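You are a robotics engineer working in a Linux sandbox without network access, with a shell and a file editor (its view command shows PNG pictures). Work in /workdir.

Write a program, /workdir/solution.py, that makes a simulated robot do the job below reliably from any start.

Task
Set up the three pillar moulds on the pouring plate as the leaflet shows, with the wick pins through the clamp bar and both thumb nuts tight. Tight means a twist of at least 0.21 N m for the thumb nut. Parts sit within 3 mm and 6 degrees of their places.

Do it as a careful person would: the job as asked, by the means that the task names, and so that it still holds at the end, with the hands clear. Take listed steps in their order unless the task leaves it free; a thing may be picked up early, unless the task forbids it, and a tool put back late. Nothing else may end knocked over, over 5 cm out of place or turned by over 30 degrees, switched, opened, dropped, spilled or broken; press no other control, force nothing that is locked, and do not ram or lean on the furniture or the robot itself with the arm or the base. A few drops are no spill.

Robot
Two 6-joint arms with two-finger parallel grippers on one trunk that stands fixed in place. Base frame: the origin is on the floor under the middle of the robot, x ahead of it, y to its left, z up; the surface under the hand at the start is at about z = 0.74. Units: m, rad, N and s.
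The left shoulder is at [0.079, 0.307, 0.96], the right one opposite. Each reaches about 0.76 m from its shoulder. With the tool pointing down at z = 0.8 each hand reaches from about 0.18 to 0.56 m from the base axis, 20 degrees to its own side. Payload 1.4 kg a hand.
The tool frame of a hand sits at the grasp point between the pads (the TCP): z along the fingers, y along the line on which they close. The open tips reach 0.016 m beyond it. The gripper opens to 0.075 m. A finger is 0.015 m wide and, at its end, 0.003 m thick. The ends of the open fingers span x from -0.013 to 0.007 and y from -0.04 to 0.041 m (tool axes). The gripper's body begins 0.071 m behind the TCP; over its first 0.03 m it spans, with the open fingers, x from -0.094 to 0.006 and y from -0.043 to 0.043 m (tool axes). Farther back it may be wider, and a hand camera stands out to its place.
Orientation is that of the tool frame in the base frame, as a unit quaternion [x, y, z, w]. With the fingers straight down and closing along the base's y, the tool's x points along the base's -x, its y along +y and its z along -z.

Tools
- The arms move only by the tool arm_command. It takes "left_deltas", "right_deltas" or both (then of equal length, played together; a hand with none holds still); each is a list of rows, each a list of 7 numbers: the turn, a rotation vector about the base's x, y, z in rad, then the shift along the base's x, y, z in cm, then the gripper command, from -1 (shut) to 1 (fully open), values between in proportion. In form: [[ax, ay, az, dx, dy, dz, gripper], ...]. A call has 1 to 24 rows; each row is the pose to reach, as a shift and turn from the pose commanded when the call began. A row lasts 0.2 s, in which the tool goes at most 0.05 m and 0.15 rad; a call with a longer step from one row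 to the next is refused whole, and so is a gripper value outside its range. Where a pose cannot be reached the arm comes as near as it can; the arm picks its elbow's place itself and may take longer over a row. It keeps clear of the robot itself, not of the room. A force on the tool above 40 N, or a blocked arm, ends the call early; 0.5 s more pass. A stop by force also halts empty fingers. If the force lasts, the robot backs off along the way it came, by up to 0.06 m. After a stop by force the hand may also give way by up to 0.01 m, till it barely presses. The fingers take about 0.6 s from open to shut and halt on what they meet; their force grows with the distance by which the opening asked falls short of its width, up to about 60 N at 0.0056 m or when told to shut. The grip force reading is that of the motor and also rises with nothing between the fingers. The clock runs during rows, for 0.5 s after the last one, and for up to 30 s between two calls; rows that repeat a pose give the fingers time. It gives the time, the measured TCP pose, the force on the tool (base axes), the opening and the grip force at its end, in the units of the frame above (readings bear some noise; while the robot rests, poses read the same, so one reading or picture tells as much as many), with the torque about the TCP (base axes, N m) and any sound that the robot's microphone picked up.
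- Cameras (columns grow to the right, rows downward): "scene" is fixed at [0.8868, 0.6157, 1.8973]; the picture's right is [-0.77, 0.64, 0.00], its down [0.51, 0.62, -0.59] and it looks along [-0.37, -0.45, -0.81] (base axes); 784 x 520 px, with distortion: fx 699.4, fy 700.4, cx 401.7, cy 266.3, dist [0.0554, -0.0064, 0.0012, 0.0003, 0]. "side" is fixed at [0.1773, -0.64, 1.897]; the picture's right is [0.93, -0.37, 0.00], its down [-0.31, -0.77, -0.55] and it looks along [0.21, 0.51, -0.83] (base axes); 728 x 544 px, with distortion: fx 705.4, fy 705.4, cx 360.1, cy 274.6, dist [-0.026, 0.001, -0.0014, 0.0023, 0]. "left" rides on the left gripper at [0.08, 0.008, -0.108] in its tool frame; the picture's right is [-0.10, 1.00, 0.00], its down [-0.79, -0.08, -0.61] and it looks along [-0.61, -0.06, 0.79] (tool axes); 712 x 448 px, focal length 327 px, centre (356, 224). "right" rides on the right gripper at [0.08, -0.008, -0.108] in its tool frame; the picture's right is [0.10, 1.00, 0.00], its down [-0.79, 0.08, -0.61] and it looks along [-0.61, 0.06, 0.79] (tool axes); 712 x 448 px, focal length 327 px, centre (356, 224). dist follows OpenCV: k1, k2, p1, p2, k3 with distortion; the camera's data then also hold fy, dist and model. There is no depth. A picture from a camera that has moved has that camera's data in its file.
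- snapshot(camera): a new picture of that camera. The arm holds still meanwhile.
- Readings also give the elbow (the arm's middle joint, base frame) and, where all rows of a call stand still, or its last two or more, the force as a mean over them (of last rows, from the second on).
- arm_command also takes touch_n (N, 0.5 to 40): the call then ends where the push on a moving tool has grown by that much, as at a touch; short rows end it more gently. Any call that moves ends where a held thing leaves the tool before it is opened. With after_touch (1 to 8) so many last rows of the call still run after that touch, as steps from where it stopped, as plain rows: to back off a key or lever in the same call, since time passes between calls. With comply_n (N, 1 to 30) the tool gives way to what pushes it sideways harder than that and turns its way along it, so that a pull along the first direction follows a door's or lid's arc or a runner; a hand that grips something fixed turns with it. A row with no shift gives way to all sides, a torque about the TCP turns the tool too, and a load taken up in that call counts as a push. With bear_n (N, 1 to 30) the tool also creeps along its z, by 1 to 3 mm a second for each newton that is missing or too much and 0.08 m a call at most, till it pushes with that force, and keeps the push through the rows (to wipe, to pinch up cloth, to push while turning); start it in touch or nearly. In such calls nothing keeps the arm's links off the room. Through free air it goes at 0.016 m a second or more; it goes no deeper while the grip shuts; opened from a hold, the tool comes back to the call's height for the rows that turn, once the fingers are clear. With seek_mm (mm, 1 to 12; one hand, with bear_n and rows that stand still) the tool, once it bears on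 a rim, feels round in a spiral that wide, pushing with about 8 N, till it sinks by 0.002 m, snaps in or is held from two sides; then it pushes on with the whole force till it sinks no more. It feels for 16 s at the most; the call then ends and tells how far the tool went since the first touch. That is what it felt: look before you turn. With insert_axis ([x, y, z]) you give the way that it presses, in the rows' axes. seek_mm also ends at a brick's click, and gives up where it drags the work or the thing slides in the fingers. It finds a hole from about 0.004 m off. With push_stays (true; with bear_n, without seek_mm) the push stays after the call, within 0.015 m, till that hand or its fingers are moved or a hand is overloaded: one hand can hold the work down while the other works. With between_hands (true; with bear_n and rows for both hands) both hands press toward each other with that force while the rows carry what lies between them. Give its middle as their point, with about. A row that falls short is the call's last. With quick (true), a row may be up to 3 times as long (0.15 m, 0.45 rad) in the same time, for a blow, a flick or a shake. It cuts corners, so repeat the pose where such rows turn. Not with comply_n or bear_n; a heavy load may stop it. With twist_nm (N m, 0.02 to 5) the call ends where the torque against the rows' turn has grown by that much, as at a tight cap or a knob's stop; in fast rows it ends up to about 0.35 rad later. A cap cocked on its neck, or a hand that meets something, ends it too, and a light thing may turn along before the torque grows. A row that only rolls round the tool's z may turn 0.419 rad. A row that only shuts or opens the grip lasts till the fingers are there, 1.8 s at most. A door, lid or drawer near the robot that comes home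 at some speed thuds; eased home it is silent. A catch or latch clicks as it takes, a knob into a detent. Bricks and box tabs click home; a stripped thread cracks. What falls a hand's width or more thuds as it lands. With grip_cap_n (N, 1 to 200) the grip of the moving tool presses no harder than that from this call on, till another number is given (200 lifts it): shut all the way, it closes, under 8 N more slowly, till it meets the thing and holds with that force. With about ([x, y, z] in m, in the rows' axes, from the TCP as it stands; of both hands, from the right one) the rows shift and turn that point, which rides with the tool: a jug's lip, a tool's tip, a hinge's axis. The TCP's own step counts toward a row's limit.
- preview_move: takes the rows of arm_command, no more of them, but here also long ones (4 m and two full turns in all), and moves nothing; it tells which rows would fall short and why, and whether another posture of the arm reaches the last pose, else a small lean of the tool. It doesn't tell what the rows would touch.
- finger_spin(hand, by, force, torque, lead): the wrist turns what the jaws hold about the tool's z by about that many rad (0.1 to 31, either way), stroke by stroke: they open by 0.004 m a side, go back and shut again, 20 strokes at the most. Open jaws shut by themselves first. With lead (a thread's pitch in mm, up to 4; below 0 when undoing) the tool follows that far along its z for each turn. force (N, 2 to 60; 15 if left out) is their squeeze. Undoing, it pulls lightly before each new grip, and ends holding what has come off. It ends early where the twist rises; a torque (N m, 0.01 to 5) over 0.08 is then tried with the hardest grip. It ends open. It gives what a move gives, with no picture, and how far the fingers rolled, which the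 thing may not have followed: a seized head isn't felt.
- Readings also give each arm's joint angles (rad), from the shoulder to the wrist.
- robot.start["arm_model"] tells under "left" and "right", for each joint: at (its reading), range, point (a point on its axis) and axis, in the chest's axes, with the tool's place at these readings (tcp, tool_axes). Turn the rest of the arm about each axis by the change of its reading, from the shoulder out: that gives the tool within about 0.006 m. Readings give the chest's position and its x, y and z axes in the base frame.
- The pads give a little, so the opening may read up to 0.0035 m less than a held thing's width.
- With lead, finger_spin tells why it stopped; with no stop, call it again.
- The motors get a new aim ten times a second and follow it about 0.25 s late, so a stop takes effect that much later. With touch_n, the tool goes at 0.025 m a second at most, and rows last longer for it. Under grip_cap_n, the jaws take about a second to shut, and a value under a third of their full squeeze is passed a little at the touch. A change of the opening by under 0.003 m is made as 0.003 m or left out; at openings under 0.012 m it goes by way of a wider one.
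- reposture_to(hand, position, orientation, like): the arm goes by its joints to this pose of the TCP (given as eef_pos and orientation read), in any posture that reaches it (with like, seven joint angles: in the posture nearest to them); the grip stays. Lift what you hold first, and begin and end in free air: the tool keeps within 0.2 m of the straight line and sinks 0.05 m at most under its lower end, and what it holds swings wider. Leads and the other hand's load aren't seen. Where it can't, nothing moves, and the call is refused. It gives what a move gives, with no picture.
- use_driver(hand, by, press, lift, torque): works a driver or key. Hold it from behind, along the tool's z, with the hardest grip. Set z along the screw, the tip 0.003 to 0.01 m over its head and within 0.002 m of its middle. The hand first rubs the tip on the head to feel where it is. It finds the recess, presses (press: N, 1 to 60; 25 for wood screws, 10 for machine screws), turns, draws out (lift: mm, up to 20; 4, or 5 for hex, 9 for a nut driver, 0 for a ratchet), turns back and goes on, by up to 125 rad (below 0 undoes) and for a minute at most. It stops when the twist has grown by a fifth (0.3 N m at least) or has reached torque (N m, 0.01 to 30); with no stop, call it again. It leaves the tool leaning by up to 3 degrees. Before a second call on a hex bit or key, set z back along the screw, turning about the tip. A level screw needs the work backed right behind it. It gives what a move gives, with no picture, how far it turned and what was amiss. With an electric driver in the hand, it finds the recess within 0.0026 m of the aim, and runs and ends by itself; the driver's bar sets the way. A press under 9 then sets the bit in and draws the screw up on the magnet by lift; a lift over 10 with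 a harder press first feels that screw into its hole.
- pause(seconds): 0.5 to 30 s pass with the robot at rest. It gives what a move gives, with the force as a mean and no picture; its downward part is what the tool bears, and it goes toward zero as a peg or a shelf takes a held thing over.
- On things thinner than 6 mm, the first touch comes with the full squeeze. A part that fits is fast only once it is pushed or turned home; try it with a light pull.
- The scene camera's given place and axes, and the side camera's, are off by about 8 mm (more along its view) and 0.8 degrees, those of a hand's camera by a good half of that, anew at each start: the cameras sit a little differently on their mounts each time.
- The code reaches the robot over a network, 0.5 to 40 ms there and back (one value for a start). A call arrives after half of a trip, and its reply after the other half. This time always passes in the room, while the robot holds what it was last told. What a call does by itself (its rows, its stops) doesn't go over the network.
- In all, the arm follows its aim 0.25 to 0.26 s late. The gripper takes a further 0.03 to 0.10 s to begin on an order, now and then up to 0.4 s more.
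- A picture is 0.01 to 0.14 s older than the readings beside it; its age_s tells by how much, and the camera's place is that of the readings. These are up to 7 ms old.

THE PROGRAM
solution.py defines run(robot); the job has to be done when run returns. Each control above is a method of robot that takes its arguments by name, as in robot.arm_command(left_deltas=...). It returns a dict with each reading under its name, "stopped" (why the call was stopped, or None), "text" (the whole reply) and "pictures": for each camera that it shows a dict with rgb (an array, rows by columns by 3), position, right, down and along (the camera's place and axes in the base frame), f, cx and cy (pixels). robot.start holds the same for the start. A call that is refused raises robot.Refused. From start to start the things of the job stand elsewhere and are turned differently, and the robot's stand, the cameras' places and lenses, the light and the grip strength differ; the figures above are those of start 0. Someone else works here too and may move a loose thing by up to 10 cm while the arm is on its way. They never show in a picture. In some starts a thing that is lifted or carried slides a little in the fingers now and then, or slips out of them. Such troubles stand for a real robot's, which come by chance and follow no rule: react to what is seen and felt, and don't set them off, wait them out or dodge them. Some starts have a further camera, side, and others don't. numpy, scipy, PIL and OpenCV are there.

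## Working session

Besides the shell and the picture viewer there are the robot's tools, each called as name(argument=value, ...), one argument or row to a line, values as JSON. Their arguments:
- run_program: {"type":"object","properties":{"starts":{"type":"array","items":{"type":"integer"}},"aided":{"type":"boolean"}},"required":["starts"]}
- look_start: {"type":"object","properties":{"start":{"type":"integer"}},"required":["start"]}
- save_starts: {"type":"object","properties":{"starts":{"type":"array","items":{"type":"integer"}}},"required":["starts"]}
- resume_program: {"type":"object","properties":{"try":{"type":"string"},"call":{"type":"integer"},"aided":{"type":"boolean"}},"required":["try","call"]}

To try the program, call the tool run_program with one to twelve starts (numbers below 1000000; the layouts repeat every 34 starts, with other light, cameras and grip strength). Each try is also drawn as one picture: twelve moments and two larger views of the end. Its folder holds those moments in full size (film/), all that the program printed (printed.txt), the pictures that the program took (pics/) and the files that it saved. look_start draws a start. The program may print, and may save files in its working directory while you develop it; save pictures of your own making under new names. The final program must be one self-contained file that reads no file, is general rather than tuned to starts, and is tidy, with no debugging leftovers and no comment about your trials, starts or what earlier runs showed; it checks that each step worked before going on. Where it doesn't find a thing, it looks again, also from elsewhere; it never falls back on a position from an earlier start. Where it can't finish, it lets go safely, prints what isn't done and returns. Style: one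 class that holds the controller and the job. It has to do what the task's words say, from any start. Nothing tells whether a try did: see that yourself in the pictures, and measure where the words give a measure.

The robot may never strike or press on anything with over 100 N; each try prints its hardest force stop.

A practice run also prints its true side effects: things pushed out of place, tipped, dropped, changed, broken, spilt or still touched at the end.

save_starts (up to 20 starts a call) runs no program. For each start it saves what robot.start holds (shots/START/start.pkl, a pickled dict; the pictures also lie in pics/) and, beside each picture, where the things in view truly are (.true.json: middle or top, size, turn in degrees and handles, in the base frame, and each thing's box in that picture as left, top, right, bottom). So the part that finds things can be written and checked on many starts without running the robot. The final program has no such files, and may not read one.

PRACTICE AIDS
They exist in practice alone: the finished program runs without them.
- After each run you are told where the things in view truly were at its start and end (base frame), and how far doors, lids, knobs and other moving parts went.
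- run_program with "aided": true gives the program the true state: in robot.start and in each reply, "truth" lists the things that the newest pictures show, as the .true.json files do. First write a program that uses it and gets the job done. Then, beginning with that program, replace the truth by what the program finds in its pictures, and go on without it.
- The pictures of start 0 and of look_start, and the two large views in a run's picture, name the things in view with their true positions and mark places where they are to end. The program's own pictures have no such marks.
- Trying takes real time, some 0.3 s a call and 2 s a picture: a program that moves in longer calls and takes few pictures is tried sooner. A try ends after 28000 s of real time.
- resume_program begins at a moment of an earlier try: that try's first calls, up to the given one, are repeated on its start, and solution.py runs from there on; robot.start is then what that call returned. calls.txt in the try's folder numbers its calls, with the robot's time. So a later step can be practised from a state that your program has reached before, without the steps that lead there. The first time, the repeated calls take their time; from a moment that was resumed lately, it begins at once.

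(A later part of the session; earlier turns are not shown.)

```bash
cd /workdir; cat src/d_motion.py src/e_plan.py src/f_job.py src/g_nuts.py
```

```text
    # ---- Moving ----

    def call(self, tool, **arguments):
        self.reply = getattr(self.robot, tool)(**arguments)
        for arm in self.arms.values():
            self.read(arm)

    def play(self, arm, aims, **options):
        """Plays commanded poses as rows. Returns whether the arm got through them all."""
        rows, last = [], arm.aim
        for aim in aims:
            step = gap(last, aim)
            count = 1 + int(max(np.linalg.norm(step[:3]) / 48, np.linalg.norm(step[3:]) / .145))
            rows += [moved(last, step * (i + 1) / count) for i in range(count)]
            last = aim
        for chunk in np.array_split(np.array(rows), (len(rows) + 23) // 24):
            steps = gap(arm.aim, chunk)
            deltas = np.c_[steps[:, 3:], steps[:, :3] / 10, np.full(len(steps), 2 * arm.grip / OPEN - 1)]
            self.call('arm_command', **{arm.hand + '_deltas': deltas.tolist()}, **options)
            if self.reply['stopped'] or any('reach' in key for key in self.reply):
                arm.aim = arm.reading
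                return False
            arm.aim = chunk[-1]
        return True

    def drive(self, arm, path, free=True, wrench=np.zeros(6), **options):
        """Leads the joints along a path, with each command ahead of its joint by the joint's friction.

        free: nothing is touched on the way, so that what is missing at the end tells of the arm's lag.
        wrench: the force and torque (N, N mm) that the tool is to exert at the end.
        """
        commands, sense, last = [], np.zeros(6), arm.q
        extra = wrench @ self.forward(arm, path[-1])[1] / 1000 / STIFFNESS
        for i, q in enumerate(path):
            sense = np.where(np.abs(q - last) > 7e-4, np.sign(q - last), sense)
            commands.append(q + arm.sag + sense * arm.friction + extra * (i + 1) / len(path))
            last = q
        aims = self.forward(arm, np.clip(commands + commands[-1:] * (len(path) > 2), *arm.limits))[0]
        done = self.play(arm, aims, **options)
        if done and free:
            arm.sag = np.clip(arm.sag + .35 * (last - arm.q), -.06, .06)
            arm.friction = np.clip(arm.friction + .06 * sense * (last - arm.q), FRICTION / 3, FRICTION * 2)
        return done

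    def glide(self, arm, T, pace=15, **options):
        """Moves the tool straight to the true pose T, by so many mm a row."""
        now = self.where(arm.tool)
        step = gap(now, T)
        count = 1 + int(max(np.linalg.norm(step[:3]) / pace, np.linalg.norm(step[3:]) / .08))
        path, miss = self.joints_for(arm, np.array([moved(now, step * (i + 1) / count) for i in range(count)]), arm.q)
        return miss.max() < 3 and self.drive(arm, path, **options)

    def settle(self, arm, T, points, across, up=2.):
        """Brings the tool to T, so that the given points of the tool frame are off by less than across and up."""
        for attempt in range(14):
            off = put(self.where(arm.tool), points) - put(T, points)
            if max(np.linalg.norm(off[:, :2], axis=1).max() / across, np.abs(off[:, 2]).max() / up) < 1 + attempt / 8:
                return True
            if not self.glide(arm, T):
                break
        return False

    def press(self, arm, T, point, force):
        """Leans on a point of the tool frame straight down with a force, as the tool is held at T."""
        q, push = self.joints_for(arm, T, arm.q)[0], np.array([0, 0, -force])
        return self.drive(arm, [q] * 4, free=False, wrench=np.r_[push, np.cross(T[:3, :3] @ point, push)])

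    def jaws(self, arm, opening, **options):
        arm.grip = min(opening, OPEN)
        self.play(arm, [arm.aim] * 2, **options)

    def surroundings(self, skip):
        """All that a hand has to keep clear of, as convex bodies and as points."""
        things = [(t.shape, self.where(t)) for t in self.things if t is not skip]
        bodies = [carried(W, body) for shape, W in things for body, _ in shape.bodies] + [np.array([[0, 0, 1, BOARD]]), TRUNK]
        if self.site is not None:
            bodies.append(carried(self.site, LEAFLET))
        return Record(bodies=bodies, cloud=np.vstack([put(W, shape.cloud) for shape, W in things] + [np.zeros((1, 3))]))

    @staticmethod
    def room(poses, opening, load, around):
        """How far a hand and its load stay from the surroundings at each tool pose."""
        hand = gripper(round(opening))
        bodies, cloud = [faces + [0, 0, 0, 3 * (i > 3)] for i, faces in enumerate(hand.faces)], hand.cloud
        if load is not None:
            bodies += [carried(load.T, body) for body, _ in load.shape.bodies]
            cloud = np.vstack([cloud, put(load.T, load.shape.cloud)])
        return np.array([min(apart(bodies, put(inv(T), around.cloud)), apart(around.bodies, put(T, cloud))) for T in poses])

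    def route(self, arm, goal):
        """The lowest arch of joint angles that leads clear of all things to the goal."""
        around, best = self.surroundings(arm.load), (-np.inf, None)
        around.bodies += [carried(self.where(self.other(arm).tool), faces + [0, 0, 0, 20]) for faces in gripper(OPEN).faces]
        up = [np.r_[q[0], -.1, 1.4, 1.3, q[4:]] - q for q in (arm.q, goal)]
        s = np.linspace(0, 1, 41)[:, None]
        for first, second in sorted(np.ndindex(6, 6), key=lambda pair: sum(pair) + max(pair)):
            knots = arm.q, arm.q + .28 * first * up[0], goal + .28 * second * up[1], goal
            curve = sum(w * s ** i * (1 - s) ** (3 - i) * knot for i, (w, knot) in enumerate(zip((1, 3, 3, 1), knots)))
            poses = self.true_pose(arm, curve)
            steps = gap(poses[:-1], poses[1:])
            length = np.r_[0, np.cumsum(np.linalg.norm(steps * [1, 1, 1, 300, 300, 300], axis=1) + 1e-6)]
            room = self.room(poses, max(arm.grip, arm.opening), arm.load, around)
            need = np.minimum(20, np.minimum(room[0] + .15 * length, room[-1] + .15 * (length[-1] - length)) - 2)
            spare = (room - need).min() if room.min() > min(3, room[0] - .5, room[-1] - .5) else -np.inf
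            if spare > best[0]:
                t = np.linspace(0, 1, 4 + int(length[-1] / 26))[1:]
                best = spare, np.transpose([np.interp(length[-1] * t * t * (3 - 2 * t), length, joint) for joint in curve.T])
            if spare > 0:
                break
        return best[1]

    def travel(self, arm, goal):
        """Takes an arm through free air to joint angles."""
        path = self.route(arm, goal)
        return path is not None and self.drive(arm, path)

    def reach(self, arm, T):
        """Takes the tool through free air to the true pose T, with the other arm out of the way."""
        self.park(self.other(arm))
        goal, miss = self.joints_for(arm, T)
        return miss < 3 and self.travel(arm, goal)

    def park(self, arm):
        goal = np.array([-.7, -.1, 1.7, 1.35, 1.57, 0])
        return np.abs(arm.q - goal).max() < .1 or self.travel(arm, goal)

    # ---- Planning ----

    def strain(self, arm, poses):
        """How awkward tool poses are for an arm; infinite where it can't take them."""
        q, miss = self.joints_for(arm, poses)
        edge = np.minimum(q - arm.limits[0], arm.limits[1] - q)
        cost = np.exp(-edge / .15).sum(-1) + .08 * q[..., 5] ** 2 + .4 * (q[..., 4] - np.pi / 2) ** 2
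        hand = put(self.forward(arm, q)[0], gripper(OPEN).cloud)
        clear = (hand @ TRUNK[:, :3].T - TRUNK[:, 3]).max(-1).min(-1)
        return np.where((miss < .5) & (edge.min(-1) > .06) & (clear > 6), cost + np.exp(-np.abs(clear) / 10), np.inf)

    def stance(self, arm, thing, W, link, rise, opening):
        """The best way for a hand to stand at a part's pose W: its cost, and the turn of the part that goes with it.

        link: the tool's pose in the part's frame. The hand also has to get rise above that, and to back away.
        """
        turns = alike(thing.shape)
        at = W @ turns @ link
        poses = np.array([at, shifted(at, [0, 0, rise]), at @ pose([0, 0, -BACK / 2]), at @ pose([0, 0, -BACK])])
        costs, best = self.strain(arm, poses.reshape(-1, 4, 4)).reshape(4, -1).max(0), (np.inf, None)
        around = self.surroundings(thing)
        for k in np.argsort(costs):
            if costs[k] >= best[0]:
                break
            room = self.room(poses[:, k], opening, None, around).min()
            if room > .3:
                best = min(best, (costs[k] + .1 * max(0, 8 - room), turns[k]), key=lambda b: b[0])
        return best

    def plan(self, thing, seat, rise):
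        """The hand and the grip with which a part can both be picked up and be set down at the pose seat."""
        shape, best = thing.shape, Record(cost=np.inf)
        for tilt in np.arange(0, 61, 10) * DEG:
            for along in (0, -30, 30) if shape.sides == 2 else (0,):
                link, price = grip(shape, tilt, along), 2 * tilt + abs(along) / 50
                for arm in self.arms.values() if price < best.cost else ():
                    cost = price + self.stance(arm, thing, seat, link, rise, shape.width + 6)[0]
                    if cost < best.cost:
                        more, turn = self.stance(arm, thing, self.where(thing), link, 20, shape.width + 18)
                        if cost + more < best.cost:
                            best = Record(cost=cost + more, arm=arm, link=link, turn=turn, tilt=tilt)
        return best

    # ---- Handling ----

    @staticmethod
    def seen(thing):
        return thing.score is not None and thing.score > GOOD

    def pick(self, thing, plan):
        """Takes a part and lifts it clear. Returns whether it is in the hand."""
        arm, shape = plan.arm, thing.shape

        def target(back):
            return self.where(thing) @ plan.turn @ plan.link @ pose([0, 0, -back])

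        arm.grip = min(shape.width + 30, OPEN)
        if not self.reach(arm, target(BACK)):
            return False
        self.look(arm)
        if not self.seen(thing):
            return False
        arm.grip = min(shape.width + 18, OPEN)
        self.glide(arm, target(16))
        self.look(arm)
        if not self.seen(thing) or not self.settle(arm, target(0), PAD[None], .7):
            return False
        self.jaws(arm, 0, grip_cap_n=10 if shape.soft else 40)
        if not (.6 * shape.width if shape.soft else max(shape.width - 4.5, .5)) < arm.opening < shape.width + 2.5:
            return False
        if shape.soft:
            thing.shape = squeezed(shape, (arm.opening + 1.3) / shape.width)
        ideal = inv(plan.link)
        off = gap(ideal, inv(self.where(arm.tool)) @ self.where(thing) @ plan.turn) * [1, 0, 1, 0, 1, 0]
        self.reset(thing, moved(ideal, off), arm.tool, 0)
        self.P[thing.block, thing.block] = self.slack(thing) / 2
        arm.load = thing
        self.glide(arm, shifted(self.where(arm.tool), [0, 0, 20]), pace=8)
        return True

    def insert(self, arm, base, seat, entry, over):
        """Sets the held part into its seat, a pose in the frame of the thing base.

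        entry: the height above the seat at which the part meets its guide, over: that from which it comes down.
        """
        thing = arm.load
        cost, turn = self.stance(arm, thing, self.where(base) @ seat, inv(thing.T), over, thing.shape.width + 6)
        if turn is None:
            return False

        def target(height):
            return self.where(base) @ seat @ turn @ pose([0, 0, height]) @ inv(thing.T)

        def feet():
            return put(thing.T, thing.shape.feet)

        aside = self.site[:3, 1] * -45 * (thing.name == 'clamp bar')
        if not self.reach(arm, shifted(target(over), aside)):
            return False
        self.look(arm)
        if over > entry + 30:
            self.glide(arm, target(entry + 14))
            self.look(arm)
        for attempt in range(4):
            self.glide(arm, target(entry + 5), pace=5)
            self.look(arm)
            self.settle(arm, target(entry + 2.5), feet(), .6)
            self.glide(arm, target(max(entry - 11, -1)), pace=3, free=False)
            self.P[self.plate.block, self.plate.block] += spread(.3, 0, 0, .1)
            if entry > 12:
                off = gap(self.where(base) @ seat @ turn, self.where(thing))
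                print('  entered', off[:3], off[3:] / DEG, self.reply[arm.hand + '_ft_force'], arm.opening)
                if off[2] > entry - 6:
                    continue
                self.glide(arm, target(-1), pace=3, free=False)
                if thing.name == 'collar':
                    break
            off = gap(self.where(base) @ seat @ turn, self.where(thing))
            print('  lowered', off[:3], off[3:] / DEG, self.reply[arm.hand + '_ft_force'], arm.opening)
            self.press(arm, target(-1), thing.T[:3, 3], 7)
            off = gap(self.where(base) @ seat @ turn, self.where(thing))
            print('  inserted', off[:3], off[3:] / DEG, self.reply[arm.hand + '_ft_force'], arm.opening)
            if off[2] < 1.5:
                break
        else:
            return False
        self.look(arm)
        off = gap(self.where(base) @ seat @ turn, self.where(thing))
        print('  seen at', off[:3], off[3:] / DEG)
        self.release(arm, inv(self.where(self.plate)) @ self.where(base) @ seat @ turn, self.plate)
        return self.seen(thing)

    def release(self, arm, T, parent):
        """Lets go of the held part, which then lies at T in the parent's frame, backs away and looks at it."""
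        thing = arm.load
        self.drive(arm, [arm.q], free=False)
        self.jaws(arm, thing.shape.width + 6)
        arm.load, thing.shape = None, self.kit[thing.name]
        self.reset(thing, T, parent, spread(.5, .2, .2, 1))
        self.glide(arm, self.where(arm.tool) @ pose([0, 0, -BACK]), pace=12)
        self.look(arm)

    def mount(self, name, base, seat, entry, over):
        if name in self.missing():
            self.find(put(self.site, np.array([[270, -110, 0.]]))[0])
        thing = min((t for t in self.things if t.name == name and t.parent is None), key=lambda t: np.linalg.norm(self.where(t)[:3, 3] - self.where(base)[:3, 3]))
        plan = self.plan(thing, self.where(base) @ seat, over)
        print(name, 'plan', plan.cost, plan.arm.hand, plan.tilt / DEG)
        if not (self.pick(thing, plan) and self.insert(plan.arm, base, seat, entry, over)):
            raise RuntimeError(name)
        off = gap(inv(self.where(self.plate)) @ self.where(base) @ seat, thing.T)
        print('  released at', off[:3], off[3:] / DEG)
        self.reset(thing, pose((inv(self.where(self.plate)) @ self.where(base) @ seat)[:3, 3], yaw=heading(thing.T)), self.plate, spread(.2, .05, .05, .5))
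        thing.placed = True
        return thing

    def survey(self):
        for arm in self.arms.values():
            arm.mounted = self.see_fingers(self.view(arm, self.reply['pictures'][arm.hand]))
        self.plate = self.find_plate()
        self.site = self.where(self.plate)
        self.find(put(self.site, np.array([[0, -110, 0.]]))[0])

    def seal(self, form):
        return next(t for t in self.things if t.name == form + ' seal')

    def jobs(self):
        for form, (_, _, x) in POCKETS.items():
            yield partial(self.mount, form + ' seal', self.plate, pose([x, 0, 12]), 5, 22)
        for form in POCKETS:
            yield partial(self.mount, 'wick pin', self.seal(form), pose([0, 0, 12]), 8, 25)
        for form in POCKETS:
            yield partial(self.mount, form + ' tube', self.seal(form), pose([0, 0, 12]), 8, 118)
        yield partial(self.mount, 'clamp bar', self.plate, pose([0, 0, 109]), 33.5, 48)
        for x in STUDS:
            yield partial(self.mount, 'collar', self.plate, pose([x, 0, 121]), 21.5, 38)

    # ---- The nuts ----

    def swing(self, point):
        """The hand, its grip and the clockwise run of headings with which a nut at a point is best turned."""
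        best = Record(value=-np.inf)
        for arm in self.arms.values():
            yaws = np.arctan2(*(point - arm.points[0])[1::-1]) - np.arange(-20, 21) * STEP
            for tilt in np.arange(0, 61, 10) * DEG:
                link = grip(self.kit['thumb nut'], tilt)
                poses = np.array([pose(point, yaw=yaw) @ link for yaw in yaws])
                costs = np.maximum(self.strain(arm, poses), self.strain(arm, poses @ pose([0, 0, -30])))
                for count in (4, 8, 12, 16, 20):
                    worst = np.lib.stride_tricks.sliding_window_view(costs, count + 1).max(1)
                    value = 1.5 * np.log(count) - worst.min() - 2 * tilt
                    if value > best.value:
                        best = Record(value=value, arm=arm, link=link, yaws=yaws[worst.argmin():][:count + 1])
        return best

    def twist_felt(self, arm, nut):
        """The torque with which the hand at rest turns a nut clockwise."""
        lever = (self.where(arm.tool) - self.where(nut))[:3, 3] / 1000
        return self.reply[arm.hand + '_wrist_torque'][2] + np.cross(lever, self.reply[arm.hand + '_ft_force'])[2]
```

```bash
cd /workdir; cat src/z_dev.py dev/mk.sh dev/x2.py dev/x12.py dev/feas.py; cat dev/lk.py; ls dev runs
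```

```text
import time, pickle, os
np.set_printoptions(precision=2, suppress=True, linewidth=220)
NM = lambda n: n.replace(' mould', '').replace('pouring ', '').replace('nylon ', '')


class Dev(MouldRack):
    calls = 0

    def __init__(self, robot):
        super().__init__(robot)
        self.truth = {}
        self.note(robot.start)

    def note(self, r):
        self.now = r.get('truth') or []

    def call(self, tool, **k):
        super().call(tool, **k)
        self.calls += 1
        ex = {a: b for a, b in self.reply.items() if 'reach' in a or 'sound' in a}
        if self.reply['stopped'] or ex:
            print('   !', self.calls, tool, self.reply['stopped'], ex)

    def look(self, arm):
        t0 = time.process_time()
        r = self.robot.snapshot(camera=arm.hand)
        self.calls += 1
        self.note(r)
        if os.path.exists('/workdir/dev/dump'):
            self.dump(f'lk_{self.calls}.pkl', hand=arm.hand, picture=r['pictures'][arm.hand])
        real, self.robot = self.robot, Record(snapshot=lambda camera: r)
        C0 = self.where(arm.camera)
        try:
            view = super().look(arm)
        finally:
            self.robot = real
        d = gap(C0, self.where(arm.camera))
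        print(f"  look {self.calls} {arm.hand} t={self.reply['time_s']} al={view.aligned}", d[:3].round(1), (d[3:] / DEG).round(1),
              ' '.join(f"{t.name[0]}{t.name.split()[-1][:2]}{t.score:.2f}" for t in self.things if t.score is not None), round(time.process_time() - t0, 1))
        return view

    def adopt(self, view, finds):
        print('  finds', [(f.name, round(float(f.fit.score), 2), (self.where(view.arm.camera) @ f.seen)[:2, 3].round().tolist()) for f in sorted(finds, key=lambda f: -f.fit.score)], round(time.process_time()))
        super().adopt(view, finds)

    def compare(self, truth=None):
        for t in self.things:
            W = self.where(t)
            c = put(W, t.shape.middle)[0]
            cands = [x for x in (truth or self.now) if NM(x['name']) == t.name]
            if cands:
                x = min(cands, key=lambda x: np.linalg.norm(1000 * np.array(x['centre']) - c))
                print('   cmp', t.name, c.round(1), (c - 1000 * np.array(x['centre'])).round(1), round(heading(W) / DEG, 1), x.get('yaw'), x.get('tilt'))

    def dump(self, name, **more):
        shapes = [t.shape for t in self.things]
        for t in self.things:
            t.shape = None if t.shape is self.kit[t.name] else t.shape
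        d = {k: v for k, v in self.__dict__.items() if k not in ('robot', 'kit')}
        d['reply'] = {k: v for k, v in self.reply.items() if k != 'pictures'}
        pickle.dump({**d, **more}, open(name, 'wb'))
        for t, shape in zip(self.things, shapes):
            t.shape = shape

    def save(self, stage):
        self.stage = stage
        self.dump(f'ck_{self.calls}.pkl')
        print(f'CHECKPOINT stage {stage} call {self.calls} t={self.reply["time_s"]} cpu={time.process_time():.0f}')

    @classmethod
    def load(cls, name, robot=None):
        m = cls.__new__(cls)
        m.__dict__.update(pickle.load(open(name, 'rb')))
        m.robot, m.kit = robot, kit()
        for t in m.things:
            t.shape = t.shape if t.shape and t.parent is not None and t.parent is not m.plate else m.kit[t.name]
        return m

    @classmethod
    def start(cls, robot):
        if robot.start.get('time_s', 0) == 0 and 'arm_model' in robot.start:
            m = cls(robot)
            m.stage = -1
            return m
        return cls.load(open('/workdir/dev/resume.txt').read().strip(), robot)

    def press(self, arm, T, point, force):
        ok = super().press(arm, T, point, force)
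        qc = self.backward(arm, arm.aim, arm.q, arm.limits, 6)[0]
        w = np.r_[self.reply[arm.hand + '_ft_force'], 1000 * np.array(self.reply[arm.hand + '_wrist_torque'])]
        print('  press lag', (1000 * (qc - arm.q)).round(), 'tau', -w @ self.forward(arm, arm.q)[1] / 1000)
        return ok

    def settle(self, arm, T, points, *a):
        n = self.calls
        ok = super().settle(arm, T, points, *a)
        print('  settle', ok, self.calls - n, (put(self.where(arm.tool), points) - put(T, points)).round(1).tolist(), 'sag', (1000 * arm.sag).round(), 'fr', (1000 * arm.friction).round())
        return ok

    def jaws(self, arm, opening, **k):
        super().jaws(arm, opening, **k)
        print('  jaws', opening, round(arm.opening, 1), self.reply[arm.hand + '_finger_force'], self.reply['time_s'])
#!/bin/bash
# usage: mk.sh experiment-file
cd /workdir; cat src/[a-y]_*.py src/z_dev.py $1 > solution.py; python3 -c "import ast;ast.parse(open('/workdir/solution.py').read())"


def run(robot):
    m = Dev.start(robot)
    if m.stage < 0:
        m.survey()
        m.save(0)
    for i, job in enumerate(m.jobs()):
        if i >= m.stage:
            job()
            m.save(i + 1)
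    m.compare()


def tru(m):
    print('     truth', [(x['centre'], x.get('yaw'), x.get('tilt')) for x in m.now if x['name'][-3:] in ('nut', 'lar', 'bar', 'ate') and x['centre'][2] > .82])


def strokes(m, nut, count, goal, sub=4):
    sw = m.swing(m.where(nut)[:3, 3])
    arm = sw.arm
    print(arm.hand, sw.value, sw.yaws[[0, -1]] / DEG, sw.link[:3, 2])

    def at(yaws, dz=0):
        return np.array([pose(m.where(nut)[:3, 3] + [0, 0, dz], yaw=y) @ sw.link for y in yaws])

    def now():
        return heading(m.where(arm.tool) @ inv(sw.link))

    arm.grip = 41
    m.reach(arm, at(sw.yaws[:1])[0] @ pose([0, 0, -30]))
    m.look(arm)
    m.glide(arm, at(sw.yaws[:1])[0], pace=8)
    fine = False
    for k in range(count):
        m.settle(arm, at(sw.yaws[:1])[0], PAD[None], 1.2)
        m.jaws(arm, 0, grip_cap_n=40)
        m.save(60)
        yaw = sw.yaws[0]
        while yaw > sw.yaws[-1] + .01:
            yaws = yaw - np.array([6 * DEG]) if fine else yaw - STEP * np.arange(1, sub + 1)
            m.drive(arm, m.joints_for(arm, at(yaws), arm.q)[0], free=False, **({} if fine else dict(twist_nm=.15)))
            yaw = yaws[-1]
            tq = m.twist_felt(arm, nut)
            print('turned', round(yaw / DEG, 1), round(now() / DEG, 1), round(tq, 2), m.reply[arm.hand + '_ft_force'], m.reply[arm.hand + '_wrist_torque'], round(arm.opening, 1), m.reply['time_s'])
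            if m.reply['stopped']:
                print(m.reply['text'][:300])
                yaw = now()
            fine = fine or m.reply['stopped'] or tq > .13
            if tq > goal:
                m.look(arm); tru(m)
                m.jaws(arm, 41)
                m.glide(arm, m.where(arm.tool) @ pose([0, 0, -50]))
                m.look(arm); tru(m)
                m.save(61)
                return
        m.jaws(arm, 39)
        m.drive(arm, m.joints_for(arm, at(sw.yaws[::-1][1:]), arm.q)[0])
        m.P[nut.block, nut.block] += spread(0, .6, 0, 0)
        m.look(arm); tru(m)
        print('  height', nut.T[2, 3] - 130)


def run(robot):
    m = Dev.start(robot)
    A, B = sorted((t for t in m.things if t.name == 'thumb nut'), key=lambda t: t.T[0, 3])
    m.jaws(m.arms['right'], 39)
    strokes(m, B, 5, .2)
    strokes(m, A, 6, .35)
    strokes(m, B, 3, .35)
    strokes(m, A, 2, .8)
import sys,json,glob; sys.path.insert(0,'/workdir/dev')
from t2 import layout
exec(''.join(open(f).read() for f in sorted(glob.glob('/workdir/src/[a-z]_*.py'))))
def world(k):
    s0=pickle.load(open(f'/workdir/shots/{k}/start.pkl','rb'))
    tr=sum((json.load(open(f))['things'] for f in glob.glob(f'/workdir/shots/{k}/pics/*.true.json')),[])
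    m=MouldRack(Record(start=s0))
    for n,T in layout(tr):
        if n=='board': continue
        if n=='clamp bar':
            b=[t for t in tr if t['name']==n]
            if b: T=pose([*(1000*np.array(b[0]['centre'][:2])),751],yaw=b[0]['yaw']*DEG)
        t=m.add_thing(NM(n),T)
    m.plate=m.things[0]; m.site=m.where(m.plate)
    return m
if __name__=='__main__':
  drag=float(sys.argv[1])
  for k in [int(a) for a in sys.argv[2:]] or range(34):
    m=world(k); out=[]; P=m.plate.T[:2,3].copy()
    m.plate.T=shifted(m.plate.T,[-drag,0,0])
    for job in list(m.jobs())+[partial(m.mount,'thumb nut',m.plate,pose([x,0,141]),2,15) for x in STUDS]:
        name,base,seat,entry,over=job.args
        th=min((t for t in m.things if t.name==name and t.parent is None),key=lambda t:np.linalg.norm(t.T[:3,3]-m.where(base)[:3,3]))
        p=m.plan(th,m.where(base)@seat,over)
        if p.cost<np.inf: out.append(f"{p.arm.hand[0].upper()}{p.tilt/DEG:02.0f}:{p.cost:.1f}")
        else:
            c=[(m.stance(a,th,m.where(base)@seat,grip(th.shape,t*DEG),over,th.shape.width+6)[0]+2*t*DEG,a.hand[0],t) for a in m.arms.values() for t in range(0,61,10)]
            c=min(c); out.append('  XXXX ' if c[0]==np.inf else f'({c[1]}{c[2]:02d})  ')
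        m.reset(th,inv(m.where(m.plate))@m.where(base)@seat,m.plate,0)
    print(f'{k:2d}',P.round(),' '.join(out),flush=True)
import sys,glob
exec(''.join(open(f).read() for f in sorted(glob.glob('/workdir/src/[a-z]_*.py'))))
def draw(m,view,things=None,scale=2):
    im=cv2.resize(np.clip(view.image,0,255).astype('uint8'),None,fx=scale,fy=scale,interpolation=cv2.INTER_CUBIC)
    for t in things or m.things:
        T=m.expect(view,t)[0]; e=m.outline(view,t.shape,m.blockers(view,t),T)
        for u,v in m.pixels(view,put(T,e.points)): cv2.circle(im,(int((u+.5)*scale),int((v+.5)*scale)),1,(255,0,0) if t.score is None or t.score<.5 else (0,255,0),-1)
    return im
def replay(f):
    m=Dev.load(f); a=m.arms[m.hand]; v=m.view(a,m.picture); return m,a,v
if __name__=='__main__':
    out=[]
    for f in sys.argv[1:]:
        m,a,v=replay(f); m.study(v); print([(t.name,round(t.score,2)) for t in m.things if t.score is not None])
        out.append(draw(m,v)[::-1,::-1])
    cv2.imwrite('/workdir/v/m.png',np.vstack(out)[...,::-1])
dev:
armcls.txt
base.py
dump
feas.py
fing.pkl
fing.py
j1.py
j2.py
j3.py
kin.py
lk.py
mk.sh
mont.py
o1.py
p1.py
resume.txt
sheet.py
t1.py
t10.py
t11.py
t12.py
t2.py
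t3.py
t4.py
t5.py
t6.py
t7.py
t8.py
t8b.py
t8c.py
t9.py
tab.py
tri.py
vis0.py
ws.py
x1.py
x10.py
x11.py
x12.py
x2.py
x3.py
x4.py
x5.py
x6.py
x7.py
x8.py
x9.py
zoom.py

runs:
003_start7
004_start0
005_start0
006_start0
007_start21
008_start21
009_start21
010_start0
011_start21
012_start21
013_start21
014_start21
015_start21
016_start21
017_start21
018_start21
019_start21
020_start21
021_start21
022_start21
023_start21
024_start21
025_start21
026_start21
027_start21
028_start21
```

View /workdir/start0/pics/000_scene.png

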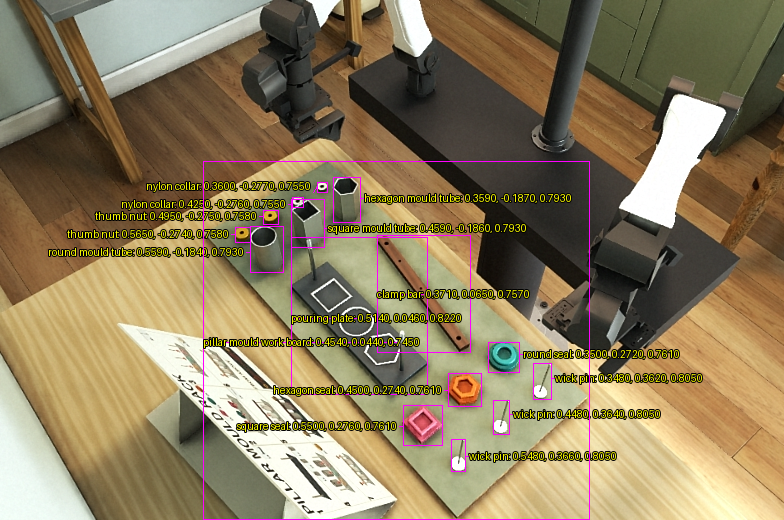

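```bash
cd /workdir; cut -c1-220 runs/028_start21/printed.txt | head -150
```

```text
  jaws 39 39.4 0.0 1076.7
right 3.0034862224615084 [ 97.36 -22.64] [ 0.34  0.   -0.94]
  look 681 right t=1081.2 al=True [-0.2  0.1  0.2] [ 0.1 -0.  -0. ] ppl0.58 cba0.66 stu0.66 rtu0.67 tnu0.66 cco0.49 0.3
  settle True 1 [[0.2, 0.4, 0.6]] sag [ -0.   6. -15.   8.  -1.  -0.] fr [2. 7. 2. 3. 3. 2.]
  jaws 0 28.5 33.5 1085.7
CHECKPOINT stage 60 call 684 t=1085.7 cpu=2
turned 67.4 67.8 0.01 [1.3, 1.5, 1.6] [-0.04, 0.13, 0.01] 28.5 1087.3
turned 37.4 37.8 0.04 [-0.2, -0.2, 0.4] [-0.1, 0.0, 0.04] 28.5 1088.8
turned 7.4 7.5 0.05 [-2.2, -1.7, 0.4] [0.05, -0.1, 0.04] 28.5 1090.8
turned -22.6 -22.2 0.07 [2.2, 0.8, -0.7] [0.15, 0.14, 0.08] 28.5 1092.3
  jaws 39 38.5 0.1 1093.5
  look 691 right t=1097.4 al=True [ 0.1  0.1 -0.1] [-0.  -0.1 -0. ] ppl0.58 cba0.65 stu0.66 rtu0.68 tnu0.65 cco0.49 0.3
     truth [([0.456, 0.129, 0.822], -89.0, 0), ([0.456, 0.129, 0.867], -89.0, 0), ([0.458, 0.0, 0.876], -125.0, 0), ([0.453, 0.26, 0.878], -53.0, 0), ([0.453, 0.259, 0.89], 23.0, 0), ([0.458, -0.001, 0.888], -52.0, 0)]
  height -0.5354274811880941
  settle True 0 [[0.5, -0.2, 0.7]] sag [  0.   5. -11.   5.  -1.  -0.] fr [2. 7. 2. 2. 3. 2.]
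  jaws 0 28.5 38.0 1099.1
CHECKPOINT stage 60 call 692 t=1099.1 cpu=2
turned 67.4 68.0 -0.02 [1.3, 1.9, 1.8] [0.08, -0.04, -0.02] 28.5 1101.0
turned 37.4 37.9 -0.0 [0.7, 0.8, 0.6] [-0.04, -0.11, 0.0] 28.5 1102.6
turned 7.4 7.6 0.06 [-0.9, -2.0, 0.2] [0.26, -0.1, 0.06] 28.5 1104.1
turned -22.6 -22.2 0.1 [-0.4, -2.4, 0.0] [0.12, -0.04, 0.09] 28.5 1105.7
  jaws 39 39.4 0.0 1106.8
  look 699 right t=1110.8 al=True [ 0.1 -0.1  0.1] [-0.1  0.   0.1] ppl0.56 cba0.67 stu0.66 rtu0.65 tnu0.65 cco0.38 0.3
     truth [([0.456, 0.129, 0.822], -89.0, 0), ([0.456, 0.13, 0.866], -89.0, 1), ([0.459, 0.0, 0.876], -125.0, 0), ([0.453, 0.26, 0.878], -53.0, 0), ([0.453, 0.259, 0.89], 23.0, 0), ([0.458, -0.001, 0.888], -172.0, 0)]
  height -0.7569276423880069
  settle True 0 [[-0.2, 0.4, 0.9]] sag [ -0.   6. -12.   6.  -2.  -1.] fr [2. 7. 2. 3. 3. 3.]
  jaws 0 28.3 38.2 1112.6
CHECKPOINT stage 60 call 700 t=1112.6 cpu=2
   ! 701 arm_command stopped in row 4 (right hand): the torque grew by the amount asked; the commanded pose is now the measured one {}
turned 67.4 79.1 -0.01 [0.0, -0.3, -1.4] [0.08, 0.0, -0.01] 28.3 1114.2
time_s: 1114.2
left_eef_pos: [0.2439, 0.4551, 1.0326]
left_orientation: [-0.342, 0.935, 0.03, 0.088]
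left_ft_force: [0.4, 0.4, -0.7]
left_wrist_torque: [0.01, 0.02, -0.01]
left_width: 0.0352
left_finger_force: 0.1
left_joint angles: [-0.703, -0.103, 0.0, 1.696, 1.361, 1.567, -0.002]
left_elbow: [0.0
turned 73.1 74.5 0.2 [0.4, -0.1, 0.5] [0.06, -0.18, 0.2] 28.3 1115.0
  look 703 right t=1115.0 al=True [ 0.3 -1.1 -0.4] [0.1 0.2 0. ] ppl0.60 cba0.70 stu0.69 rtu0.55 tnu0.65 cco0.49 0.3
     truth [([0.456, 0.129, 0.822], -89.0, 0), ([0.456, 0.13, 0.866], -89.0, 1), ([0.459, 0.0, 0.876], -125.0, 0), ([0.453, 0.26, 0.878], -53.0, 0), ([0.453, 0.259, 0.89], 23.0, 0), ([0.458, -0.001, 0.888], 165.0, 0)]
  jaws 41 41.3 0.0 1116.4
  look 706 right t=1118.0 al=True [-0.5  0.7  0.2] [-0.1  0.  -0.1] ppl0.63 cba0.67 stu0.67 rtu0.65 tnu0.68 0.2
     truth [([0.456, 0.129, 0.822], -89.0, 0), ([0.456, 0.13, 0.866], -89.0, 1), ([0.459, 0.0, 0.876], -125.0, 0), ([0.453, 0.26, 0.878], -53.0, 0), ([0.453, 0.259, 0.89], 23.0, 0), ([0.458, -0.001, 0.888], 165.0, 0)]
CHECKPOINT stage 61 call 706 t=1118.0 cpu=3
left 3.9847057752541897 [ 91.57 -58.43] [ 0.  0. -1.]
  look 710 left t=1131.1 al=True [ 0.1 -0.5 -0.2] [-0.1 -0.1  0.1] cba0.71 htu0.63 tnu0.71 0.1
  settle True 0 [[-0.8, 0.1, 0.1]] sag [ 4.  0. -2. -0.  4.  2.] fr [2. 7. 4. 3. 4. 3.]
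  jaws 0 29.0 36.6 1134.2
CHECKPOINT stage 60 call 712 t=1134.2 cpu=3
turned 61.6 62.2 0.05 [0.1, 0.2, 0.2] [0.06, 0.24, 0.05] 28.8 1136.5
turned 31.6 32.4 -0.01 [-1.4, -0.1, -0.5] [0.12, 0.12, -0.01] 28.8 1138.1
turned 1.6 2.1 0.05 [0.2, 1.0, -1.0] [-0.1, 0.03, 0.05] 28.6 1140.1
turned -28.4 -28.0 0.09 [-1.3, 1.4, -2.1] [0.01, 0.01, 0.09] 28.6 1141.6
turned -58.4 -57.8 0.07 [3.1, 0.4, 0.5] [0.01, 0.01, 0.06] 28.3 1143.2
  jaws 39 39.4 0.0 1144.3
  look 720 left t=1149.1 al=True [ 0.1 -1.1 -0.2] [ 0.1  0.  -0.1] cba0.63 htu0.64 tnu0.68 0.2
     truth [([0.456, 0.129, 0.822], -89.0, 0), ([0.456, 0.13, 0.866], -89.0, 0), ([0.458, 0.0, 0.876], -125.0, 0), ([0.454, 0.26, 0.878], -54.0, 0), ([0.453, 0.259, 0.89], -121.0, 0), ([0.458, -0.001, 0.888], 165.0, 0)]
  height 1.4023825105943786
  settle True 1 [[0.5, 0.6, -0.2]] sag [ 4.  1. -2. -1.  5.  1.] fr [2. 7. 4. 3. 4. 3.]
  jaws 0 28.3 38.0 1151.3
CHECKPOINT stage 60 call 722 t=1151.3 cpu=4
turned 61.6 62.3 0.05 [-0.6, -0.2, -0.4] [0.02, 0.16, 0.05] 28.2 1153.7
turned 31.6 32.4 0.07 [-3.3, -0.8, 0.1] [0.0, -0.07, 0.07] 28.2 1156.0
turned 1.6 2.7 0.1 [0.7, -1.0, 0.6] [0.18, 0.02, 0.1] 28.1 1158.0
turned -28.4 -27.1 0.18 [1.7, 0.6, 1.5] [0.12, 0.04, 0.18] 28.1 1160.3
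turned -34.4 -33.2 0.17 [2.0, 0.1, 1.1] [-0.09, 0.05, 0.17] 28.1 1161.1
turned -40.4 -38.3 0.3 [1.8, 0.3, 1.9] [0.03, -0.03, 0.3] 28.1 1161.9
turned -46.4 -44.2 0.38 [-1.9, 0.4, -2.4] [-0.02, -0.1, 0.38] 28.2 1162.6
  look 730 left t=1162.6 al=True [ 0.2 -1.2  0.8] [0.1 0.  0.3] ppl0.69 cba0.69 stu0.67 rtu0.69 htu0.71 tnu0.70 tnu0.69 0.3
     truth [([0.455, 0.129, 0.822], -89.0, 0), ([0.456, 0.13, 0.866], -89.0, 0), ([0.458, 0.0, 0.876], -126.0, 0), ([0.454, 0.26, 0.877], -54.0, 0), ([0.453, 0.259, 0.889], 107.0, 0), ([0.458, -0.001, 0.888], 165.0, 0)]
  jaws 41 41.3 0.0 1164.0
  look 733 left t=1165.6 al=True [ 0.1  0.2 -0.1] [ 0.   0.  -0.2] ppl0.69 cba0.62 stu0.67 rtu0.67 htu0.68 tnu0.67 0.3
     truth [([0.455, 0.129, 0.822], -89.0, 0), ([0.456, 0.13, 0.866], -89.0, 0), ([0.458, 0.0, 0.876], -126.0, 0), ([0.454, 0.26, 0.877], -54.0, 0), ([0.453, 0.259, 0.889], 108.0, 0), ([0.458, -0.001, 0.888], 165.0, 0)]
CHECKPOINT stage 61 call 733 t=1165.6 cpu=4
right 3.033263174241551 [ 97.3 -22.7] [ 0.34  0.   -0.94]
  look 738 right t=1181.2 al=True [ 0.3 -1.4  0.1] [-0.1 -0.1 -0.1] ppl0.57 cba0.59 stu0.68 rtu0.68 tnu0.66 cco0.67 0.3
  settle True 1 [[0.5, -0.6, 0.6]] sag [ 0. -6. 11. -8. -2.  1.] fr [1. 6. 3. 3. 3. 2.]
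  jaws 0 28.8 36.5 1185.3
CHECKPOINT stage 60 call 741 t=1185.3 cpu=5
   ! 742 arm_command stopped in row 2 (right hand): the torque grew by the amount asked; the commanded pose is now the measured one {}
turned 67.3 96.6 -0.08 [-3.7, -2.8, -0.5] [0.05, -0.07, -0.07] 29.0 1186.2
time_s: 1186.2
left_eef_pos: [0.2448, 0.4589, 1.0318]
left_orientation: [-0.343, 0.935, 0.037, 0.089]
left_ft_force: [-0.7, 0.0, -0.1]
left_wrist_torque: [0.02, -0.02, 0.01]
left_width: 0.0413
left_finger_force: 0.0
left_joint angles: [-0.703, -0.096, 0.0, 1.695, 1.351, 1.58, -0.002]
left_elbow: [0.
turned 90.6 92.2 0.2 [4.1, 2.6, 1.2] [-0.05, 0.3, 0.19] 29.0 1187.1
turned 84.6 85.9 0.19 [2.3, 0.3, 1.8] [-0.04, 0.07, 0.19] 29.0 1187.8
turned 78.6 79.3 0.05 [4.3, 2.0, 0.4] [-0.02, 0.07, 0.05] 28.6 1188.8
turned 72.6 74.1 0.17 [4.1, 1.6, 0.8] [0.06, 0.25, 0.17] 28.3 1189.5
turned 66.6 69.2 0.31 [2.4, 0.3, -0.4] [0.03, 0.1, 0.31] 28.5 1190.8
turned 60.6 63.3 0.33 [-1.3, -2.4, -0.6] [0.05, 0.06, 0.33] 29.0 1191.5
turned 54.6 56.8 0.26 [0.2, 0.5, 0.1] [0.02, 0.07, 0.26] 29.0 1192.3
turned 48.6 49.8 0.15 [4.3, 2.2, 0.8] [-0.03, 0.07, 0.15] 29.0 1193.1
turned 42.6 43.8 0.13 [-1.9, -1.9, -0.6] [0.13, 0.06, 0.13] 28.3 1193.9
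turned 36.6 39.3 0.32 [2.3, 0.0, 1.0] [0.0, 0.06, 0.32] 28.3 1194.6
turned 30.6 33.7 0.47 [3.4, 1.2, 0.1] [0.12, 0.16, 0.47] 28.6 1195.5
  look 754 right t=1195.5 al=True [ 1.1 -1.1  0.1] [ 0.1 -0.1 -0. ] ppl0.68 cba0.67 stu0.71 rtu0.64 htu0.64 cco0.49 tnu0.67 tnu0.67 cco0.67 0.3
     truth [([0.455, 0.129, 0.822], -89.0, 0), ([0.456, 0.13, 0.866], -89.0, 0), ([0.458, 0.0, 0.876], -125.0, 0), ([0.453, 0.26, 0.877], -54.0, 0), ([0.453, 0.259, 0.889], 108.0, 0), ([0.458, -0.001, 0.888], 159.0, 0)]
  jaws 41 40.6 0.0 1197.0
  look 757 right t=1198.5 al=True [-0.1  0.2 -0. ] [ 0.  -0.1 -0.2] ppl0.68 cba0.69 stu0.71 rtu0.68 htu0.65 tnu0.68 cco0.71 0.3
     truth [([0.455, 0.129, 0.822], -89.0, 0), ([0.456, 0.13, 0.866], -89.0, 0), ([0.458, 0.0, 0.876], -125.0, 0), ([0.453, 0.26, 0.877], -54.0, 0), ([0.453, 0.259, 0.889], 108.0, 0), ([0.458, -0.001, 0.888], 159.0, 0)]
CHECKPOINT stage 61 call 757 t=1198.5 cpu=6
left 3.994144981379641 [ 91.53 -58.47] [ 0.  0. -1.]
  look 761 left t=1210.8 al=True [-0.4  0.5 -0.5] [ 0.  -0.1 -0.1] cba0.71 htu0.65 tnu0.69 0.2
  settle True 0 [[-1.0, 0.5, -0.6]] sag [ 7. -2. -1. -1.  5.  4.] fr [2. 7. 4. 3. 4. 4.]
  jaws 0 29.0 36.7 1214.1
CHECKPOINT stage 60 call 763 t=1214.1 cpu=6
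   ! 764 arm_command stopped in row 2 (left hand): the torque grew by the amount asked; the commanded pose is now the measured one {}
turned 61.5 88.8 -0.05 [0.3, -0.1, 1.3] [0.08, -0.14, -0.05] 28.8 1215.0
time_s: 1215.0
left_eef_pos: [0.4541, 0.2625, 0.8999]
left_orientation: [-0.703, 0.711, 0.006, -0.022]
left_ft_force: [0.3, -0.1, 1.3]
left_wrist_torque: [0.08, -0.14, -0.05]
left_width: 0.0288
left_finger_force: 35.4
left_joint angles: [-0.026, 0.543, 0.0, 1.456, 1.183, 1.55, 1.534]
left_elbow: [0.
turned 82.8 83.9 0.01 [3.1, 0.8, 0.0] [0.02, 0.08, 0.02] 28.5 1215.8
turned 76.8 78.9 0.18 [1.8, 0.2, -0.1] [0.03, 0.1, 0.18] 28.3 1216.6
turned 70.8 73.5 0.37 [-3.3, -0.1, -0.7] [-0.04, -0.18, 0.36] 28.2 1217.5
turned 64.8 68.2 0.41 [2.3, 1.3, 0.7] [-0.01, 0.12, 0.41] 28.3 1218.2
turned 58.8 62.3 0.31 [-2.2, -0.6, -2.3] [-0.01, -0.12, 0.31] 28.3 1219.0
turned 52.8 56.5 0.35 [-1.7, 0.3, -1.9] [0.01, -0.03, 0.35] 28.5 1219.7
turned 46.8 50.5 0.36 [-2.3, 0.6, -1.7] [-0.03, -0.14, 0.35] 28.6 1220.5
turned 40.8 43.9 0.29 [2.9, -0.1, -0.4] [0.03, 0.05, 0.3] 29.0 1221.3
turned 34.8 36.7 0.08 [2.4, 2.0, 1.8] [0.03, 0.05, 0.07] 28.1 1222.0
turned 28.8 31.0 0.21 [-1.5, 1.6, -0.4] [0.02, 0.0, 0.19] 27.9 1222.8
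   ! 775 arm_command stopped in row 1 (left hand): the held thing left the tool; the commanded pose is now the measured one {}
turned 22.8 23.8 -0.02 [-0.1, 1.8, -0.1] [-0.02, -0.01, -0.05] 0.0 1224.1
time_s: 1224.1
left_eef_pos: [0.4683, 0.2646, 0.9004]
left_orientation: [-0.21, 0.978, 0.007, 0.01]
left_ft_force: [-0.1, 1.8, -0.1]
left_wrist_torque: [-0.02, -0.01, -0.05]
left_width: 0.0
left_finger_force: 43.0
left_joint angles: [0.045, 0.716, 0.0, 1.168, 1.243, 1.59, 0.468]
left_elbow: [0.2531,
turned 17.8 18.1 0.06 [1.7, 2.0, -1.0] [0.01, 0.02, 0.04] 0.0 1224.9
turned 11.8 11.9 0.01 [4.0, 1.1, -2.0] [0.03, 0.02, 0.01] 0.0 1225.7
turned 5.8 5.6 0.04 [-0.1, 0.7, -1.2] [0.0, -0.01, 0.03] 0.0 1226.5
turned -0.2 -0.2 -0.01 [4.0, 0.8, 0.0] [0.03, 0.01, -0.01] 0.0 1227.2
```

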